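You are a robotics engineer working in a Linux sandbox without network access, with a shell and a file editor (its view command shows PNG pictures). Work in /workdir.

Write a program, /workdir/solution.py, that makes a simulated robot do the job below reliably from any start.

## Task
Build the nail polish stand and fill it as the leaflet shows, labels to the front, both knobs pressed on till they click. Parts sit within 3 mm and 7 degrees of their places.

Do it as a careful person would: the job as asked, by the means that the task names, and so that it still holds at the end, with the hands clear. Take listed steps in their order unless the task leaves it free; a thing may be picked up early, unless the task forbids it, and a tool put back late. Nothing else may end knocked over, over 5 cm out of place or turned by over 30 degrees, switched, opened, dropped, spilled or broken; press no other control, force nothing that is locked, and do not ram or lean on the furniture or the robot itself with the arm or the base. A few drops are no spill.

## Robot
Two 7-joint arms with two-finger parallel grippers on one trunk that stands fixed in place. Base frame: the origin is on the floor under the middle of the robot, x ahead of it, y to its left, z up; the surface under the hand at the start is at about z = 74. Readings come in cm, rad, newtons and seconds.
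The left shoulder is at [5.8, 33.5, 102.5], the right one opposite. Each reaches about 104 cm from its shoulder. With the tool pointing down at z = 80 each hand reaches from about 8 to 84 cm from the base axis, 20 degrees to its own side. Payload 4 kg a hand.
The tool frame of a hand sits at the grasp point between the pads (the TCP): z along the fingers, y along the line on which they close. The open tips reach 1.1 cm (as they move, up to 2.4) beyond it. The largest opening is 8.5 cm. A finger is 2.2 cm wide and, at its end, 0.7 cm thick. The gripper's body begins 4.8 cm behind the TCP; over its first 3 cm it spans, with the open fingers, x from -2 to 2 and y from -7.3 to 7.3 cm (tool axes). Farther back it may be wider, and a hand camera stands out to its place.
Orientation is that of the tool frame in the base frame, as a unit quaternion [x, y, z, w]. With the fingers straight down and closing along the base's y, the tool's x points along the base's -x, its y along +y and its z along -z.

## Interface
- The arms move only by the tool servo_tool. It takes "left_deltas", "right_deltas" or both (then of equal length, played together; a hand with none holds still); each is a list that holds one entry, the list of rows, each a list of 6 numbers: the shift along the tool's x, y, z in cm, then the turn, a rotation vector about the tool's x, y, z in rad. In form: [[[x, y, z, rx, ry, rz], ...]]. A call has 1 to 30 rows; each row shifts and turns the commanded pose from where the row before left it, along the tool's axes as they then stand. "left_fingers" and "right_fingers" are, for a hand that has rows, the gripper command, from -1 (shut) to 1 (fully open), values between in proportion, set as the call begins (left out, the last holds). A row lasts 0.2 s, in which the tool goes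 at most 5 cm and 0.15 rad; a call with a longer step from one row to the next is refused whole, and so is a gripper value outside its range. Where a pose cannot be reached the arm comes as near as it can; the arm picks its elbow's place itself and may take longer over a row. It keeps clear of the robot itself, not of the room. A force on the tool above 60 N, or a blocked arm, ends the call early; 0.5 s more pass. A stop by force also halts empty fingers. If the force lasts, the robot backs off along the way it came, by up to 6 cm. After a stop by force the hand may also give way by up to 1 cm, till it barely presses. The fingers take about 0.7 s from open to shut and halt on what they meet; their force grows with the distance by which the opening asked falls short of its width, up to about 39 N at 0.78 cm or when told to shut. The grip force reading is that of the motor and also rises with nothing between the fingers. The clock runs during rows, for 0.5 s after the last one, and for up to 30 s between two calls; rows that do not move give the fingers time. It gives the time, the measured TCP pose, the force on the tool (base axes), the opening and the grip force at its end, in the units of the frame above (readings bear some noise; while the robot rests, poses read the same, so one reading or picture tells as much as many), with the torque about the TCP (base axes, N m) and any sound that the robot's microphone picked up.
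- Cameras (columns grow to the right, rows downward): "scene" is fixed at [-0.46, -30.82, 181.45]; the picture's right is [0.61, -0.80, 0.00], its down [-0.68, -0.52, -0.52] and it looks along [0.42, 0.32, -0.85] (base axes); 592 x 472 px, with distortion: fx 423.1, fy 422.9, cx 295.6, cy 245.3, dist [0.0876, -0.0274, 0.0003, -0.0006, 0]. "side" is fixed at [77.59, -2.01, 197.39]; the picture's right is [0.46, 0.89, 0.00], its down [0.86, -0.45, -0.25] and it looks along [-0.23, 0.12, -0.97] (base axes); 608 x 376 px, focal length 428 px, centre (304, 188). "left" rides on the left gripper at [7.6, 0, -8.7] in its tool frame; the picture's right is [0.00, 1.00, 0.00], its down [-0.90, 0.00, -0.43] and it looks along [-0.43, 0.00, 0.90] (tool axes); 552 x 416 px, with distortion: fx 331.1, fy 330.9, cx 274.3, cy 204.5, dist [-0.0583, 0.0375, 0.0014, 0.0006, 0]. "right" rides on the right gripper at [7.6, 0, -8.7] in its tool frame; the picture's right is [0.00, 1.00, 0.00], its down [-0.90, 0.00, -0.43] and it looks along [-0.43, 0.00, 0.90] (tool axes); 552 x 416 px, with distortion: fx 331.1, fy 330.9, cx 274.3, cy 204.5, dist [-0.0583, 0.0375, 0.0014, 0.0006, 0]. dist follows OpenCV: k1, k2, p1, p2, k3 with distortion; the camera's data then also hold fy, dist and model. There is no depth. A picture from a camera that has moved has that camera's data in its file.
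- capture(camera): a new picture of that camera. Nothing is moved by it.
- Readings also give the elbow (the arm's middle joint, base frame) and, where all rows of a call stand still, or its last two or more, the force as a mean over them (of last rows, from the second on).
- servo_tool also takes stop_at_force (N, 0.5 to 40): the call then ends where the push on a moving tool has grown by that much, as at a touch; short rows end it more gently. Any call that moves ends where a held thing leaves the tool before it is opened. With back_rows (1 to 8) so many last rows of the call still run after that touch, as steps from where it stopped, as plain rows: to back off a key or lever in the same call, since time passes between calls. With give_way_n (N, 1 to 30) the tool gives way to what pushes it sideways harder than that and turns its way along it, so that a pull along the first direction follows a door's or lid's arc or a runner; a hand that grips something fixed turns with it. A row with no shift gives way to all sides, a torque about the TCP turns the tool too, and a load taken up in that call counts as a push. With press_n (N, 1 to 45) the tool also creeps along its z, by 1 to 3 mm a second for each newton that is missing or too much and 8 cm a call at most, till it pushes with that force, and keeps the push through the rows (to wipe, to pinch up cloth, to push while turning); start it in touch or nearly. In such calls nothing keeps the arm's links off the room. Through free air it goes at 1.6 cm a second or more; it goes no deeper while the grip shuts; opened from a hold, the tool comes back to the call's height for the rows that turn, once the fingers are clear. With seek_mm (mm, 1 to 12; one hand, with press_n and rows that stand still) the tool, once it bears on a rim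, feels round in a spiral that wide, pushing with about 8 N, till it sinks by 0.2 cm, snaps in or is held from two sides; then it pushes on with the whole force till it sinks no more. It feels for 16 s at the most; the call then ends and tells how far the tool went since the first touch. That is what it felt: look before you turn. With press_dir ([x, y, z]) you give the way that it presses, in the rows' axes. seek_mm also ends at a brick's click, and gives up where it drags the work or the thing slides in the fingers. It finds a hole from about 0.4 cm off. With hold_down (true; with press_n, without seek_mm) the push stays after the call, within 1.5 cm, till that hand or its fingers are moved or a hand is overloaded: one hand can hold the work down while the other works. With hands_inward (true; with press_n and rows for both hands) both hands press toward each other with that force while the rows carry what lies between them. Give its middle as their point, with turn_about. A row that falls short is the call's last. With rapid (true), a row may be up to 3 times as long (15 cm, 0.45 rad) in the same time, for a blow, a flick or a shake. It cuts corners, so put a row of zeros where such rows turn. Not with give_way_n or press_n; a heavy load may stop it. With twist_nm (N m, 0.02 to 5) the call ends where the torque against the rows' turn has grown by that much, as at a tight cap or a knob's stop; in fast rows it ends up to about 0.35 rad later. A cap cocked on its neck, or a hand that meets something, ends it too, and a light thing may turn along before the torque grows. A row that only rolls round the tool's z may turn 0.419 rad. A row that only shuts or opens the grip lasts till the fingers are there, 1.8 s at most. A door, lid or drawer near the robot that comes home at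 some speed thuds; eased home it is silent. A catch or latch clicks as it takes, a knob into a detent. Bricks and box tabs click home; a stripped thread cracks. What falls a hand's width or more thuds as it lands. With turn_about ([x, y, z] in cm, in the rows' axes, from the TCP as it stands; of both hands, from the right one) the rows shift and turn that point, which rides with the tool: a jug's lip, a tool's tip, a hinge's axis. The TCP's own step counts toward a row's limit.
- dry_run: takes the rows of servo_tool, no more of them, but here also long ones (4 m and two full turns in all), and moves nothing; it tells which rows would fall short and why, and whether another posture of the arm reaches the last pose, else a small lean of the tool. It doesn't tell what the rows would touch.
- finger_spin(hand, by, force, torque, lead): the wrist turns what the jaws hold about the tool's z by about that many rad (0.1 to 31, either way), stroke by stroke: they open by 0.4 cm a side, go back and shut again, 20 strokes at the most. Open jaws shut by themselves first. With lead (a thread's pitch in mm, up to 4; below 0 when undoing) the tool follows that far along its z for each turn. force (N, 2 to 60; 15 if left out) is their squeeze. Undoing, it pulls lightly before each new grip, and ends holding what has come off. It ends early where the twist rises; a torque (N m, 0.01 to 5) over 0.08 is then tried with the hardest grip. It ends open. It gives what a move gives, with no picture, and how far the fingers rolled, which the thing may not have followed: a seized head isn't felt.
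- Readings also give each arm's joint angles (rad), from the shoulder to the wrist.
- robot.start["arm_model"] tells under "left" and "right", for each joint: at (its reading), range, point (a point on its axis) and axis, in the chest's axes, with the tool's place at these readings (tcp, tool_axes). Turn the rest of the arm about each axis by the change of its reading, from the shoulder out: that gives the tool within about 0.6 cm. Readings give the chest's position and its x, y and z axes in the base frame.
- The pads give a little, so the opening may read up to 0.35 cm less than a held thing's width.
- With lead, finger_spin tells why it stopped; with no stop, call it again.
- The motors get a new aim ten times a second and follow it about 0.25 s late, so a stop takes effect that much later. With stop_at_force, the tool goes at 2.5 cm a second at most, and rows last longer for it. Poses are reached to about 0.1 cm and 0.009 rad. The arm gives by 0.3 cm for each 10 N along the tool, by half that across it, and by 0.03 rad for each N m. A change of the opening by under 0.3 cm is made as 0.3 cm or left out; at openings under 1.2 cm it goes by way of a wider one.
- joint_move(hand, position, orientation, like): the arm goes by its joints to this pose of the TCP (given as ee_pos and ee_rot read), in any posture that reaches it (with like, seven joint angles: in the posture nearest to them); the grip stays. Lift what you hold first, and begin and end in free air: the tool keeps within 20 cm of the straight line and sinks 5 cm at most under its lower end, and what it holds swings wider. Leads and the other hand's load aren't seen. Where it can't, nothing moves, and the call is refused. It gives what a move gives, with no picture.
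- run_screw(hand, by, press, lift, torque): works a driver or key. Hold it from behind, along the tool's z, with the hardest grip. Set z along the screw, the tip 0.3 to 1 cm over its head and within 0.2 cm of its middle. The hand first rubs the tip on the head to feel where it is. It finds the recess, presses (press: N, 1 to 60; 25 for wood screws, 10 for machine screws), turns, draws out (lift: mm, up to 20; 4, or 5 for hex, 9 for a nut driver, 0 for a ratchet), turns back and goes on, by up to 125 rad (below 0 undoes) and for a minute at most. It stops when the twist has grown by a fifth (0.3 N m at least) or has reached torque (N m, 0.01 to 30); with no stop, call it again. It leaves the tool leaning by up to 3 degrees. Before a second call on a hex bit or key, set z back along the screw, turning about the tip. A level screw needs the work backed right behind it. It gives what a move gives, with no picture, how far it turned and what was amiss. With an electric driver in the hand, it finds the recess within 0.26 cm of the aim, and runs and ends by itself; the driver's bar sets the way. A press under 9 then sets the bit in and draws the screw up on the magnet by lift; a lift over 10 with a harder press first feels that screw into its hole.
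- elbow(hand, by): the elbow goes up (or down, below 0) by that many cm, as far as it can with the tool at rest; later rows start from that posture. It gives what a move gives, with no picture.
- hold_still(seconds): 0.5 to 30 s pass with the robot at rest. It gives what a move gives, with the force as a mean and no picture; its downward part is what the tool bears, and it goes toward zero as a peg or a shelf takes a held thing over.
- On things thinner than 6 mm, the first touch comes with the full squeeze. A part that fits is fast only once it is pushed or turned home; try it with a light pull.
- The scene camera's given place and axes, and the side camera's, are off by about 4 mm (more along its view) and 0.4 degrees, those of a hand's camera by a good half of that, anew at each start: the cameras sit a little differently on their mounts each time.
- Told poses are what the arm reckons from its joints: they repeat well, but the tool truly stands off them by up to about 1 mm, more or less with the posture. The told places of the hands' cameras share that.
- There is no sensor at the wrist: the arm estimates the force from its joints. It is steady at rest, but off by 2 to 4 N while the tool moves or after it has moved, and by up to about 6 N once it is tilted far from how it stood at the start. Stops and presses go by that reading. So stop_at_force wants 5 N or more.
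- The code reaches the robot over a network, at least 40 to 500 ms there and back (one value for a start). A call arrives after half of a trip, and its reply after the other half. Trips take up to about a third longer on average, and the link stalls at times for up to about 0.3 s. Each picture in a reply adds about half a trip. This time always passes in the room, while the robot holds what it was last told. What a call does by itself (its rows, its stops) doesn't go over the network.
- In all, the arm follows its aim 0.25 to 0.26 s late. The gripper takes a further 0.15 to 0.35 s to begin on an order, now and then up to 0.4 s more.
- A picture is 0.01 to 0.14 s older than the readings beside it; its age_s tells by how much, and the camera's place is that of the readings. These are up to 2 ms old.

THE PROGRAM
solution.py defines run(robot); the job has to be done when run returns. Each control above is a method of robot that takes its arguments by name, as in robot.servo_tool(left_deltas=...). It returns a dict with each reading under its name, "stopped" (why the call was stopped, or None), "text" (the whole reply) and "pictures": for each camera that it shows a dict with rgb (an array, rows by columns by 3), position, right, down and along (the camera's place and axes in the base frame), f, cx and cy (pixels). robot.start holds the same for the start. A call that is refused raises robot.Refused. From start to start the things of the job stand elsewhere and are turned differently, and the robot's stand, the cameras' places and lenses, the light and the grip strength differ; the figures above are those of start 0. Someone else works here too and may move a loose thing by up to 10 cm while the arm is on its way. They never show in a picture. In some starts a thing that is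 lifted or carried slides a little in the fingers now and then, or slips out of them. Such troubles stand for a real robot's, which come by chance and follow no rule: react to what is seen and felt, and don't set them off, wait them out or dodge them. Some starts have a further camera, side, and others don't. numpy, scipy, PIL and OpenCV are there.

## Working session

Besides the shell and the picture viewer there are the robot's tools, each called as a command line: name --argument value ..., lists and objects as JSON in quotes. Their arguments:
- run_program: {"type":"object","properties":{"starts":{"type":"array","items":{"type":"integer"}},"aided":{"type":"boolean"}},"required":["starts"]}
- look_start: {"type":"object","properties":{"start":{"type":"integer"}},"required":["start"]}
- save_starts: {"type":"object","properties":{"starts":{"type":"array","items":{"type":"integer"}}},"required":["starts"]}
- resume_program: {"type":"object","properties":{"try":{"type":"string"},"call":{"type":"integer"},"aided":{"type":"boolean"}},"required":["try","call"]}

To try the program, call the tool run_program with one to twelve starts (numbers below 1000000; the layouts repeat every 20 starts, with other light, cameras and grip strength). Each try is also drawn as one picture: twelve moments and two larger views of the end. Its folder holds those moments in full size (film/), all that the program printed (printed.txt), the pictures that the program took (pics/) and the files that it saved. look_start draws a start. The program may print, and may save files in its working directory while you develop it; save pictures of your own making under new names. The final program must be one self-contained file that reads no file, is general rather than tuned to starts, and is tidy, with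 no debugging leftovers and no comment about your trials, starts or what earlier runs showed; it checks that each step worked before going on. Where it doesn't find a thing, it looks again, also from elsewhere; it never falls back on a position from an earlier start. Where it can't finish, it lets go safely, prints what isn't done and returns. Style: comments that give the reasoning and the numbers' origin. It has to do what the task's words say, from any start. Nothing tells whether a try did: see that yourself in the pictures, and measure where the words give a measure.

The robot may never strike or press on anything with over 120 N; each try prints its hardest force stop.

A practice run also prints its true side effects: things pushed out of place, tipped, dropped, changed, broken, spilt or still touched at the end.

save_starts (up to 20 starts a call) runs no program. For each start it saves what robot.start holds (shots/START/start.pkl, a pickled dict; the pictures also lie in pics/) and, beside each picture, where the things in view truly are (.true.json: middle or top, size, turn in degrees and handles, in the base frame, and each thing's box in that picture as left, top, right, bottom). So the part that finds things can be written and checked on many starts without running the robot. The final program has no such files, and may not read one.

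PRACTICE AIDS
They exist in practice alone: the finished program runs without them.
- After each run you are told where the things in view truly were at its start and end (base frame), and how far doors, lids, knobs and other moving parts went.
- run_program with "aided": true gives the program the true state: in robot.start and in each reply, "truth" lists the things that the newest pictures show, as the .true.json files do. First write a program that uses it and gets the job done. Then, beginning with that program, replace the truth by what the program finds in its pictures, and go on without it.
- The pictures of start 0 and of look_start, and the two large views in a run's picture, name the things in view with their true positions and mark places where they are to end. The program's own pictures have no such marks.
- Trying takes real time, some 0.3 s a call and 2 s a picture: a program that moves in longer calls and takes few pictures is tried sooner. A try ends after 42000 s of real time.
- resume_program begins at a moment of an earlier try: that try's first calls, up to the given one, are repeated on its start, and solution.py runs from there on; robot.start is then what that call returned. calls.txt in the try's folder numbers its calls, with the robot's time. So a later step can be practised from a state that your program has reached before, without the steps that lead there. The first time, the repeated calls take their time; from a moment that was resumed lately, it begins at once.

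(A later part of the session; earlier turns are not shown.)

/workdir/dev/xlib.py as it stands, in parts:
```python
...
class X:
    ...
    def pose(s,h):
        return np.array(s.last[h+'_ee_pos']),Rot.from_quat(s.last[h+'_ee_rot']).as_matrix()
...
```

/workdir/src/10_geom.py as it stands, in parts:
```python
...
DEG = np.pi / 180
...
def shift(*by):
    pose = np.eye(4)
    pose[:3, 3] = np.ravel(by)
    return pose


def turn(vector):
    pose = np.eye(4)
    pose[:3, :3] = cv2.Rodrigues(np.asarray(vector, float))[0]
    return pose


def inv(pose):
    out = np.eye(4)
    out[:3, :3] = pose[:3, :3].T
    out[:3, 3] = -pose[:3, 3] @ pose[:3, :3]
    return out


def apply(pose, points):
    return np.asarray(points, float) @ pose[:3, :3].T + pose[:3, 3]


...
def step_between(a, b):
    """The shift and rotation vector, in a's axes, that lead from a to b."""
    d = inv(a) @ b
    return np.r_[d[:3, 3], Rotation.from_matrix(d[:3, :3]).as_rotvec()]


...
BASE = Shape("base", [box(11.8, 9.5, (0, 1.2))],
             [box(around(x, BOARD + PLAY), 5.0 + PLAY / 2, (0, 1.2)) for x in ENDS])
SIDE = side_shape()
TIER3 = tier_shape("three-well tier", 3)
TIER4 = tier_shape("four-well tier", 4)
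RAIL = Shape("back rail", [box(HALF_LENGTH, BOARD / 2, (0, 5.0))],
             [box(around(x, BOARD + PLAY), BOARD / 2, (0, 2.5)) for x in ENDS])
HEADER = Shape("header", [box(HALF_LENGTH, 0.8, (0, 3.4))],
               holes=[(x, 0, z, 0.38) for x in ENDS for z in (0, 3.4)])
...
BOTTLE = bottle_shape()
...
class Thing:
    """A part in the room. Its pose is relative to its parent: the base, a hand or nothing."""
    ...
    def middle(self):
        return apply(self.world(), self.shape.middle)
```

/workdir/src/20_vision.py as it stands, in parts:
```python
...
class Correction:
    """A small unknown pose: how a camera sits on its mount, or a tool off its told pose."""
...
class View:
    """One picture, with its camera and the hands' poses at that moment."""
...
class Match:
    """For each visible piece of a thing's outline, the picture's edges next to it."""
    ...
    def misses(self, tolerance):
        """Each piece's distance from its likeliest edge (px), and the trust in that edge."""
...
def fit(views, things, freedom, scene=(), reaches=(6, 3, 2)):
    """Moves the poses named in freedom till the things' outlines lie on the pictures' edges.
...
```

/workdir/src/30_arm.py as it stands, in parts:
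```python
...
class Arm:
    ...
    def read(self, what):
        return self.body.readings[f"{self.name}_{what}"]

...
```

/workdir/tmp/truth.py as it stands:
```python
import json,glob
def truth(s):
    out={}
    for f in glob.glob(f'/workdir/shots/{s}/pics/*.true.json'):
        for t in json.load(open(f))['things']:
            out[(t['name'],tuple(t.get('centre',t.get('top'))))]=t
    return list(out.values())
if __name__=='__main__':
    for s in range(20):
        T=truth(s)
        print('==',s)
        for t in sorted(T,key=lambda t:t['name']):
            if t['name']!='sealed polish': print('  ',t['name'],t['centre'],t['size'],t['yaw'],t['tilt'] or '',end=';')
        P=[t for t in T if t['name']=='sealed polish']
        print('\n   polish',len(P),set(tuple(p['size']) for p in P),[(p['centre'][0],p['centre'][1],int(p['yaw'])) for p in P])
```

run_program --starts '[4,7]' --aided true

```text
start 4: the program ran to its end; ended at 59 s after 41 calls; force stops 0; side effects: none; picture: runs/007_start4/film.png
truly, at the start (base frame, cm): stand base middle [47.9, -1.9, 74.6], turned -93.0 degrees; stepped side middle [55.2, 17.6, 85.4], turned -80.0 degrees; stepped side middle [54.5, 21.6, 85.4], turned -80.0 degrees; back rail middle [53.6, 26.0, 77.0], turned 10.0 degrees; header sign middle [46.0, 46.9, 75.7], turned -58.0 degrees; three-well tier middle [40.9, -32.6, 74.7], turned -90.0 degrees; sealed polish middle [35.2, -43.9, 77.8], turned -119.0 degrees; sealed polish middle [33.6, -31.1, 77.8], turned -119.0 degrees; sealed polish middle [31.0, -5.7, 77.8], turned -113.0 degrees; four-well tier middle [59.0, -28.6, 74.7], turned -89.0 degrees; sealed polish middle [27.1, -16.6, 77.8], turned -100.0 degrees; sealed polish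 middle [25.7, -8.8, 77.8], turned -102.0 degrees; sealed polish middle [29.1, -36.1, 77.8], turned -86.0 degrees; sealed polish middle [33.9, -37.8, 77.8], turned -67.0 degrees; three-well tier middle [48.3, -30.2, 74.7], turned -89.0 degrees; sealed polish middle [37.9, -18.2, 77.8], turned 91.0 degrees
truly, at the end (base frame, cm): stand base middle [47.9, -1.9, 74.6], turned -93.0 degrees; stepped side middle [55.2, 17.6, 85.4], turned -80.0 degrees; stepped side middle [54.5, 21.6, 85.4], turned -80.0 degrees; back rail middle [53.6, 26.0, 77.0], turned 10.0 degrees; header sign middle [46.0, 46.9, 75.7], turned -58.0 degrees; three-well tier middle [40.9, -32.6, 74.7], turned -90.0 degrees; sealed polish middle [35.2, -43.9, 77.8], turned -119.0 degrees; sealed polish middle [33.6, -31.1, 77.8], turned -119.0 degrees; sealed polish middle [31.0, -5.7, 77.8], turned -113.0 degrees; four-well tier middle [59.0, -28.6, 74.7], turned -89.0 degrees; sealed polish middle [27.1, -16.6, 77.8], turned -100.0 degrees; sealed polish middle [25.7, -8.8, 77.8], turned -102.0 degrees; sealed polish middle [29.1, -36.1, 77.8], turned -86.0 degrees; sealed polish middle [33.9, -37.8, 77.8], turned -67.0 degrees; three-well tier middle [48.3, -30.2, 74.7], turned -89.0 degrees; sealed polish middle [37.9, -18.2, 77.8], turned 91.0 degrees
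.   0. 108.] [-0.008 -0.05   0.07  -0.002  0.001 -0.   ] [0.386, 0.66, -0.592, 0.944, 0.148, 1.792, 2.258] [29.9, 24.01, 136.01]
left [47.5 -1.9 97.9] [-0.013  0.03   0.04   0.004 -0.002 -0.   ] [0.417, 0.661, -0.534, 1.225, 0.326, 1.335, 2.21] [29.71, 23.2, 135.9]
left [47.9 -2.6 98.9] [ 0.015  0.     0.01  -0.001 -0.001 -0.   ] [0.609, 0.627, -0.176, 1.173, 0.105, 1.353, 0.794] [26.49, 19.38, 136.6]
left [48.3 -1.9 97.9] [-0.043 -0.02  -0.01  -0.002  0.002 -0.   ] [0.799, 0.618, 0.209, 1.215, -0.126, 1.319, -0.595] [23.51, 15.8, 136.69]
left [43.9  2.1 99.2] [-0.036  0.007 -0.023  0.004 -0.001  0.002] [0.67, 0.302, 0.01, 1.714, -0.044, 0.866, 0.15] [16.09, 25.7, 142.68]
left [52.4 -1.9 84.7] [-0.029 -0.01  -0.013 -0.    -0.     0.004] [0.396, 0.979, -0.466, 1.042, 0.279, 1.325, 2.36] [38.31, 20.12, 126.18]
left [45.3 -1.9 90. ] [-0.026 -0.01   0.003  0.     0.001  0.   ] [0.63, 0.567, -0.314, 1.656, 0.504, 0.836, 1.937] [24.5, 20.28, 138.1]
left [ 42.  40. 108.] [-0.077  0.055 -0.062  0.003 -0.004  0.003] [-0.401, 0.347, -0.304, 1.374, 0.082, 1.695, 3.072] [18.81, 39.11, 142.1]
right [ 42. -40. 108.] [ 0.017 -0.013  0.005  0.001 -0.004 -0.001] [-0.613, 0.394, -0.644, 1.37, 0.185, 1.707, 2.948] [18.49, -42.62, 141.51]
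right [ 42. -20. 108.] [0.    0.09  0.    0.004 0.001 0.003] [-0.171, 0.454, -0.745, 1.319, 0.168, 1.709, 2.587] [23.71, -36.79, 140.52]
right [ 42.   0. 108.] [0.002 0.07  0.032 0.    0.001 0.   ] [0.34, 0.686, -0.717, 0.939, 0.22, 1.803, 2.208] [31.0, -24.9, 135.31]
right [47.5 -1.9 97.9] [-0.053  0.    -0.01   0.     0.     0.   ] [0.276, 0.639, -0.667, 1.314, 0.391, 1.318, 2.199] [29.99, -26.89, 136.5]
right [47.9 -1.2 98.9] [ 0.065  0.04  -0.04   0.    -0.003 -0.003] [0.485, 0.583, -0.293, 1.265, 0.168, 1.319, 0.798] [26.59, -22.81, 137.69]
right [48.3 -1.9 97.9] [ 0.057 -0.04   0.04  -0.002  0.     0.002] [0.672, 0.564, 0.07, 1.304, -0.038, 1.276, -0.604] [24.01, -19.38, 137.99]
right [43.9 -5.9 99.2] [ 0.003 -0.021 -0.002 -0.005 -0.003  0.003] [0.483, 0.262, -0.133, 1.775, -0.007, 0.852, 0.18] [15.81, -28.51, 143.21]
right [52.4 -1.9 84.7] [ 0.022 -0.03   0.047  0.002  0.002 -0.004] [0.291, 0.953, -0.555, 1.145, 0.353, 1.292, 2.351] [38.89, -23.81, 127.11]
right [45.3 -1.9 90. ] [-0.001 -0.04   0.017 -0.002  0.001  0.   ] [0.473, 0.534, -0.443, 1.751, 0.586, 0.806, 1.908] [25.11, -23.91, 138.81]
right [ 42. -40. 108.] [-0.091  0.016 -0.004  0.001  0.002 -0.003] [-0.494, 0.37, -0.456, 1.367, 0.129, 1.703, 3.012] [18.92, -40.6, 141.79]

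start 7: the program ran to its end; ended at 75 s after 41 calls; force stops 0; side effects: none; picture: runs/007_start7/film.png
truly, at the start (base frame, cm): stand base middle [51.6, 8.7, 74.6], turned -92.0 degrees; stepped side middle [46.6, 26.5, 85.4], turned -91.0 degrees; stepped side middle [46.6, 30.5, 85.4], turned -91.0 degrees; back rail middle [46.5, 35.0, 77.0], turned -1.0 degrees; header sign middle [41.2, 48.7, 75.7], turned -151.0 degrees; three-well tier middle [37.2, 8.4, 74.7], turned -88.0 degrees; sealed polish middle [32.5, -37.2, 77.8], turned -87.0 degrees; sealed polish middle [38.6, -28.7, 77.8], turned -89.0 degrees; sealed polish middle [26.2, -2.5, 77.8], turned -77.0 degrees; four-well tier middle [59.1, -30.7, 74.7], turned 92.0 degrees; sealed polish middle [45.4, -13.6, 77.8], turned -116.0 degrees; sealed polish middle [27.1, -11.1, 77.8], turned 173.0 degrees; sealed polish middle [32.5, -28.8, 77.8], turned 104.0 degrees; sealed polish middle [30.9, -23.7, 77.8], turned -103.0 degrees; three-well tier middle [47.2, -28.9, 74.7], turned -75.0 degrees; sealed polish middle [39.1, -13.0, 77.8], turned -94.0 degrees
truly, at the end (base frame, cm): stand base middle [51.6, 8.7, 74.6], turned -92.0 degrees; stepped side middle [46.6, 26.5, 85.4], turned -91.0 degrees; stepped side middle [46.6, 30.5, 85.4], turned -91.0 degrees; back rail middle [46.5, 35.0, 77.0], turned -1.0 degrees; header sign middle [41.2, 48.7, 75.7], turned -151.0 degrees; three-well tier middle [37.2, 8.4, 74.7], turned -88.0 degrees; sealed polish middle [32.5, -37.2, 77.8], turned -87.0 degrees; sealed polish middle [38.6, -28.7, 77.8], turned -89.0 degrees; sealed polish middle [26.2, -2.5, 77.8], turned -77.0 degrees; four-well tier middle [59.1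, -30.7, 74.7], turned 92.0 degrees; sealed polish middle [45.4, -13.6, 77.8], turned -116.0 degrees; sealed polish middle [27.1, -11.1, 77.8], turned 173.0 degrees; sealed polish middle [32.5, -28.8, 77.8], turned 104.0 degrees; sealed polish middle [30.9, -23.7, 77.8], turned -103.0 degrees; three-well tier middle [47.2, -28.9, 74.7], turned -75.0 degrees; sealed polish middle [39.1, -13.0, 77.8], turned -94.0 degrees
108.] [-0.003 -0.12   0.051  0.002  0.001  0.   ] [0.426, 0.642, -0.487, 0.944, 0.089, 1.789, 2.3] [29.0, 23.19, 136.4]
left [51.2  8.7 97.9] [-0.003 -0.07  -0.01   0.     0.     0.004] [0.237, 0.579, -0.443, 1.34, 0.248, 1.276, 2.457] [28.3, 28.2, 137.92]
left [51.6  8.  98.9] [ 0.025 -0.01   0.     0.001 -0.001 -0.   ] [0.464, 0.546, -0.061, 1.304, 0.035, 1.292, 1.044] [25.68, 23.7, 138.49]
left [52.   8.7 97.9] [-0.003  0.06   0.02  -0.002  0.    -0.002] [0.668, 0.559, 0.318, 1.335, -0.176, 1.274, -0.349] [23.98, 19.51, 138.11]
left [47.6 12.7 99.2] [ 0.045 -0.    -0.022  0.002  0.002  0.004] [0.473, 0.253, 0.11, 1.782, -0.171, 0.871, 0.513] [15.72, 28.59, 143.22]
left [56.1  8.7 84.7] [-0.035 -0.03  -0.034 -0.003 -0.004  0.006] [0.271, 0.908, -0.307, 1.145, 0.171, 1.272, 2.602] [38.0, 24.7, 128.59]
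left [49.   8.7 90. ] [ 0.002 -0.03  -0.087  0.     0.001  0.002] [0.459, 0.469, -0.202, 1.806, 0.384, 0.696, 2.238] [23.2, 25.09, 140.11]
left [ 42.  40. 108.] [-0.049 -0.024 -0.117 -0.001 -0.002  0.003] [-0.407, 0.349, -0.319, 1.37, 0.089, 1.698, 3.063] [18.9, 39.1, 142.1]
right [ 42. -40. 108.] [ 0.05   0.003 -0.028 -0.001  0.002  0.003] [-0.637, 0.408, -0.688, 1.365, 0.199, 1.716, 2.923] [18.71, -43.3, 141.28]
right [ 42. -20. 108.] [-0.024  0.07   0.014  0.003  0.001  0.004] [-0.187, 0.464, -0.78, 1.318, 0.183, 1.712, 2.567] [24.01, -37.09, 140.29]
right [ 42.   0. 108.] [-0.014  0.02   0.09  -0.     0.001  0.002] [0.328, 0.691, -0.745, 0.941, 0.236, 1.805, 2.196] [31.29, -25.1, 135.19]
right [51.2  8.7 97.9] [-0.073 -0.01   0.04   0.002 -0.002  0.002] [0.52, 0.873, -0.628, 0.848, 0.469, 1.531, 2.162] [34.09, -17.6, 129.8]
right [51.6  9.4 98.9] [-0.015  0.03   0.06   0.001 -0.004  0.003] [0.639, 0.85, -0.314, 0.77, 0.236, 1.552, 0.712] [31.59, -14.71, 130.42]
right [52.   8.7 97.9] [ 0.097  0.05  -0.04  -0.    -0.002  0.   ] [0.73, 0.824, -0.005, 0.819, 0.003, 1.501, -0.735] [29.29, -12.79, 131.1]
right [47.6  4.7 99.2] [-0.052  0.042  0.066 -0.004 -0.001  0.   ] [0.593, 0.473, -0.208, 1.466, 0.115, 0.951, -0.037] [22.09, -22.79, 140.02]
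right [56.1  8.7 84.7] [-0.041 -0.1    0.056  0.008 -0.002 -0.001] [0.503, 1.213, -0.651, 0.552, 0.483, 1.602, 2.32] [40.69, -14.59, 117.61]
right [49.   8.7 90. ] [ 0.023 -0.08   0.031  0.     0.001  0.   ] [0.562, 0.77, -0.571, 1.361, 0.705, 1.052, 1.827] [30.9, -18.1, 133.01]
right [ 42. -40. 108.] [-0.061 -0.059 -0.047  0.001 -0.002 -0.003] [-0.658, 0.415, -0.724, 1.363, 0.215, 1.717, 2.915] [18.7, -43.71, 141.19]
```

```bash
cd /workdir; cat > dev/off.py <<'E'
"offline helpers: exec the src modules, load logs, draw overlays"
import glob,pickle,sys,time,json
for f in sorted(glob.glob('/workdir/src/*.py')): exec(compile(open(f).read(),f,'exec'))
np.set_printoptions(precision=3,suppress=True,linewidth=200,sign=' ',floatmode='fixed')
sys.path.insert(0,'/workdir/tmp')
from truth import truth
KIND={'stand base':BASE,'stepped side':SIDE,'back rail':RAIL,'header sign':HEADER,'three-well tier':TIER3,'four-well tier':TIER4,'sealed polish':BOTTLE}
def true_things(s):
    return [Thing(KIND[t['name']],shift(t['centre'])@turn(t['yaw']*DEG*Z)@shift(-KIND[t['name']].middle)) for t in truth(s%20)]
def load(f):
    mounts={n:Correction() for n in('left','right','scene','side')}; V=[]
    for l in pickle.load(open(f,'rb')):
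        v=View(l['picture'],l['name'],mounts[l['name']],l['tools'],l['openings']); v.tag=l['tag']; v.q=l['q']; V.append(v)
    return V,mounts
def draw(v,things,scale=2,scene=None,flip=True,crop=None):
    im=cv2.resize(np.clip(v.rgb[...,::-1],0,255).astype(np.uint8),None,fx=scale,fy=scale,interpolation=cv2.INTER_CUBIC)
    for t in things:
        m=Match(v,t,things if scene is None else scene,2)
        if not len(m.points): continue
        miss,tr=m.misses(1.)
        for p,a,b,w in zip(m.pixels,miss,tr,m.weight):
            c=(255,128,0) if w==0 else (0,255,0) if abs(a)<.4 and b>0 else (0,255,255) if abs(a)<1 and b>0 else (0,0,255)
            q=np.round((p+.5)*scale-.5).astype(int); im[q[1]:q[1]+1+(scale>2),q[0]:q[0]+1+(scale>2)]=c
    im=np.ascontiguousarray(im[::-1,::-1]) if flip else im
    if crop: im=im[int(crop[1]*scale):int(crop[3]*scale),int(crop[0]*scale):int(crop[2]*scale)]
    return im
def sheet(ims,cols,out='/workdir/tmp/a.png'):
    H=max(i.shape[0] for i in ims);W=max(i.shape[1] for i in ims)
    M=np.zeros((H*((len(ims)+cols-1)//cols),W*cols,3),np.uint8)
    for k,i in enumerate(ims): M[k//cols*H:k//cols*H+i.shape[0],k%cols*W:k%cols*W+i.shape[1]]=i
    cv2.imwrite(out,M)
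def sv(a,b=None):
    s=step_between(np.eye(4),a) if b is None else step_between(a,b)
    return np.r_[s[:3],s[3:]/DEG]
E
cat > tmp/c1.py <<'E'
exec(open('/workdir/dev/off.py').read())
for s in(4,7):
    V,M=load(f'runs/007_start{s}/log.pkl'); T=true_things(s); base=[t for t in T if t.shape is BASE][0]; b0=base.pose
    for h in('left','right'):
        W=[v for v in V if v.name==h and v.tag=='cal']; t0=time.time()
        fr={base:[1,1,.001,0,0,.05],M[h]:[.3]*3+[.006]*3}
        print(s,h,fit(W,[base],fr,T,(8,4,2)),sv(M[h].pose),sv(b0,base.pose),time.time()-t0)
        fr.update({v.sway:[.04]*3+[.001]*3 for v in W})
        print(s,h,fit(W,[base],fr,T,(2,2)),sv(M[h].pose),sv(b0,base.pose))
        for v in W:
            m=Match(v,base,T,2); miss,tr=m.misses(1.); w=tr*m.weight
            E=v.told@v.sway.pose@inv(v.told)
            print('    ',sv(v.sway.pose),apply(E,base.middle())-base.middle(),'rms',np.sqrt((miss**2*w).sum()/w.sum()).round(3))
sheet([draw(v,T,1.5) for v in (V[4],V[5],V[-1],V[-2])],2)
E
python3 tmp/c1.py
```

```text
4 left [np.float64(0.998426390259309)] [-0.102 -0.071  0.042 -0.084  0.077  0.260] [ 0.045 -0.056 -0.001 -0.000  0.000 -0.345] 0.22888588905334473
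4 left [np.float64(0.998620205831074)] [-0.095 -0.068  0.042 -0.084  0.061  0.242] [ 0.054 -0.044 -0.001 -0.000  0.000 -0.338]
     [-0.006 -0.013 -0.002 -0.044 -0.014  0.004] [ 0.013 -0.013  0.002] rms 0.138
     [ 0.001  0.028  0.002  0.043 -0.001  0.003] [-0.000  0.001  0.004] rms 0.143
     [-0.001 -0.008 -0.017  0.015  0.009 -0.015] [ 0.023 -0.002  0.010] rms 0.132
     [ 0.013 -0.009  0.011  0.036  0.018 -0.001] [ 0.004 -0.037 -0.012] rms 0.086
     [-0.004 -0.007  0.005 -0.018 -0.019  0.027] [ 0.001 -0.008 -0.007] rms 0.163
     [-0.003  0.010  0.001 -0.031  0.007 -0.019] [ 0.020 -0.002  0.012] rms 0.105
4 right [np.float64(0.9958497525632056)] [ 0.211  0.046  0.069 -0.102  0.501  0.085] [ 0.027 -0.033 -0.001 -0.000  0.000 -0.317] 0.2312917709350586
4 right [np.float64(0.995980860680608)] [ 0.261  0.056  0.061 -0.087  0.430  0.056] [ 0.012 -0.024 -0.001 -0.000  0.000 -0.316]
     [ 0.012 -0.000 -0.010 -0.043  0.001  0.013] [ 0.019  0.014  0.015] rms 0.14
     [-0.013  0.011  0.009  0.037  0.007 -0.007] [-0.010  0.007 -0.008] rms 0.144
     [ 0.002  0.003 -0.012  0.003 -0.022  0.002] [ 0.004  0.010  0.011] rms 0.133
     [ 0.002 -0.011 -0.009  0.038  0.006  0.002] [ 0.029  0.021  0.007] rms 0.1
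     [-0.002 -0.009  0.015  0.008 -0.004 -0.000] [-0.007 -0.004 -0.017] rms 0.125
     [-0.001  0.006  0.006 -0.043  0.010 -0.010] [ 0.025  0.003  0.008] rms 0.116
7 left [np.float64(0.997662959492613)] [-0.222  0.217 -0.517 -0.089  0.277 -0.458] [ 0.070 -0.020 -0.000  0.000 -0.000  0.502] 0.2255547046661377
7 left [np.float64(0.9976748466764805)] [-0.159  0.221 -0.515 -0.091  0.103 -0.128] [ 0.052 -0.020 -0.000  0.000 -0.000  0.133]
     [ 0.013 -0.010 -0.003 -0.016 -0.003  0.010] [-0.001  0.012  0.001] rms 0.135
     [ 0.007  0.024 -0.016  0.014  0.001 -0.000] [-0.008  0.007  0.023] rms 0.138
     [-0.006 -0.013 -0.008 -0.009 -0.034 -0.023] [ 0.010  0.028  0.003] rms 0.125
     [ 0.013 -0.002  0.016 -0.001 -0.005  0.008] [-0.009 -0.007 -0.016] rms 0.091
     [-0.007  0.008 -0.004  0.022  0.010  0.005] [-0.001 -0.003  0.005] rms 0.145
     [-0.019 -0.007  0.016 -0.009  0.026  0.010] [ 0.008 -0.007 -0.014] rms 0.104
7 right [np.float64(0.9984890931146927)] [ 0.148  0.198  0.209 -0.118 -0.077  0.745] [ 0.111 -0.070  0.000 -0.000  0.000 -0.618] 0.23310232162475586
7 right [np.float64(0.9987353739613284)] [ 0.275  0.183  0.204 -0.145 -0.169  0.251] [ 0.090 -0.056  0.000 -0.000  0.000 -0.185]
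     [ 0.020 -0.016 -0.013 -0.045  0.006  0.006] [ 0.005  0.024  0.011] rms 0.138
     [-0.001  0.012 -0.003  0.068  0.023 -0.013] [ 0.011  0.030 -0.002] rms 0.14
     [ 0.005 -0.007 -0.009  0.019 -0.043 -0.016] [ 0.021  0.021  0.002] rms 0.133
     [-0.008 -0.006  0.017  0.023 -0.002  0.003] [ 0.006  0.018 -0.018] rms 0.077
     [-0.029  0.012  0.013 -0.029  0.008  0.002] [ 0.025 -0.026 -0.009] rms 0.128
     [ 0.016  0.006 -0.006 -0.037  0.005  0.003] [ 0.015  0.018  0.016] rms 0.095
```

View /workdir/tmp/a.png

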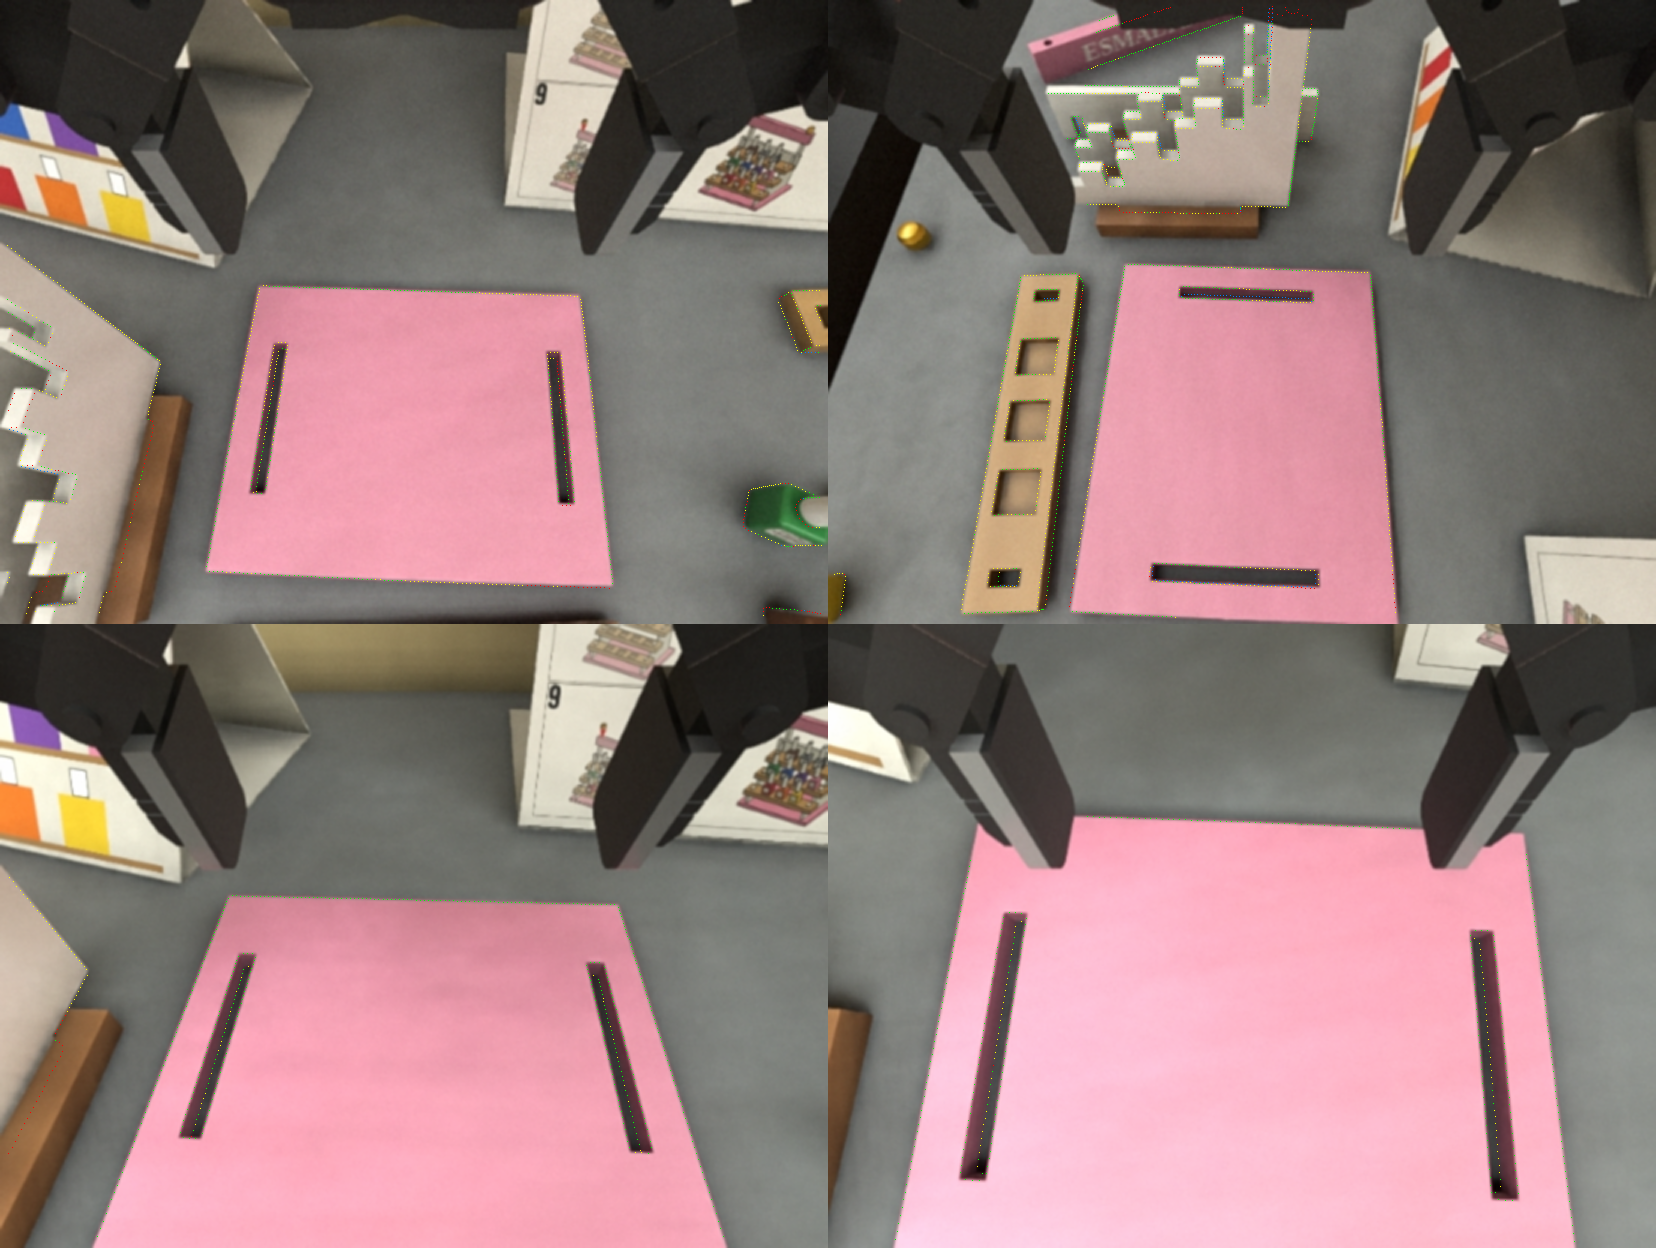

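```bash
cd /workdir; cat > tmp/c1.py <<'E'
exec(open('/workdir/dev/off.py').read())
for s in(4,7):
  for dc,df in((0,1),(-.5,1),(-1,1),(-.5,1.003),(-.5,.997)):
    V,M=load(f'runs/007_start{s}/log.pkl'); T=true_things(s); base=[t for t in T if t.shape is BASE][0]; b0=base.pose
    for v in V: v.centre=v.centre+dc; v.focal=v.focal*df
    for h in('left','right'):
        W=[v for v in V if v.name==h][1:]; t0=time.time()
        fr={base:[1,1,.001,0,0,.05],M[h]:[.3]*3+[.006]*3}
        fr.update({v.sway:[.03]*3+[.0005]*3 for v in W})
        fit(W,[base],fr,T,(8,4,2,2))
        a=b=0;S=[]
        for v in W:
            m=Match(v,base,T,2); miss,tr=m.misses(1.); w=tr*m.weight; a+=(miss**2*w).sum(); b+=w.sum()
            E=v.told@v.sway.pose@inv(v.told); S.append(apply(E,base.middle())-base.middle())
        print(s,dc,df,h,sv(M[h].pose),sv(b0,base.pose)[[0,1,5]],np.sqrt(a/b).round(4),np.std(S,0))
sheet([draw(v,[],1) for v in V if v.tag=='survey'],3)
E
python3 tmp/c1.py
```

```text
4 0 1 left [-0.100 -0.074  0.042 -0.091  0.090  0.177] [ 0.048 -0.051 -0.266] 0.1339 [ 0.010  0.014  0.009]
4 0 1 right [ 0.247  0.054  0.065 -0.096  0.456  0.014] [ 0.023 -0.034 -0.262] 0.1319 [ 0.015  0.008  0.015]
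4 -0.5 1 left [-0.127 -0.096  0.050 -0.044  0.052  0.198] [ 0.050 -0.050 -0.277] 0.1321 [ 0.012  0.015  0.010]
4 -0.5 1 right [ 0.218  0.032  0.071 -0.050  0.424  0.016] [ 0.024 -0.033 -0.256] 0.1297 [ 0.013  0.010  0.013]
4 -1 1 left [-0.157 -0.117  0.057  0.002  0.016  0.218] [ 0.051 -0.050 -0.288] 0.1335 [ 0.015  0.018  0.012]
4 -1 1 right [ 0.188  0.009  0.077 -0.007  0.394  0.011] [ 0.024 -0.031 -0.243] 0.1314 [ 0.013  0.016  0.014]
4 -0.5 1.003 left [-0.118 -0.115 -0.045 -0.079  0.032  0.223] [ 0.050 -0.053 -0.307] 0.1318 [ 0.018  0.014  0.013]
4 -0.5 1.003 right [ 0.212  0.014 -0.024 -0.082  0.436 -0.009] [ 0.024 -0.035 -0.229] 0.1298 [ 0.015  0.012  0.019]
4 -0.5 0.997 left [-0.137 -0.076  0.145 -0.007  0.072  0.172] [ 0.049 -0.048 -0.247] 0.1337 [ 0.009  0.016  0.023]
4 -0.5 0.997 right [ 0.226  0.052  0.166 -0.014  0.409  0.035] [ 0.023 -0.030 -0.280] 0.1324 [ 0.017  0.007  0.023]
7 0 1 left [-0.173  0.222 -0.511 -0.088  0.147 -0.190] [ 0.060 -0.024  0.210] 0.1292 [ 0.009  0.013  0.013]
7 0 1 right [ 0.240  0.186  0.210 -0.150 -0.044 -0.014] [ 0.116 -0.065  0.107] 0.1288 [ 0.011  0.022  0.013]
7 -0.5 1 left [-0.199  0.200 -0.505 -0.042  0.104 -0.172] [ 0.063 -0.024  0.200] 0.126 [ 0.007  0.010  0.011]
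7 -0.5 1 right [ 0.208  0.164  0.215 -0.106 -0.069 -0.021] [ 0.117 -0.063  0.124] 0.1256 [ 0.010  0.015  0.013]
7 -1 1 left [-0.229  0.181 -0.499  0.009  0.068 -0.153] [ 0.064 -0.023  0.190] 0.1256 [ 0.008  0.010  0.010]
7 -1 1 right [ 0.176  0.142  0.220 -0.062 -0.095 -0.030] [ 0.117 -0.061  0.143] 0.1269 [ 0.012  0.010  0.014]
7 -0.5 1.003 left [-0.198  0.182 -0.602 -0.074  0.103 -0.169] [ 0.063 -0.026  0.198] 0.1259 [ 0.010  0.011  0.014]
7 -0.5 1.003 right [ 0.200  0.146  0.123 -0.141 -0.051 -0.052] [ 0.117 -0.066  0.159] 0.1267 [ 0.014  0.014  0.013]
7 -0.5 0.997 left [-0.202  0.220 -0.408 -0.006  0.109 -0.175] [ 0.062 -0.022  0.203] 0.129 [ 0.012  0.009  0.024]
7 -0.5 0.997 right [ 0.216  0.184  0.307 -0.068 -0.088  0.008] [ 0.116 -0.060  0.091] 0.1277 [ 0.010  0.016  0.023]
```

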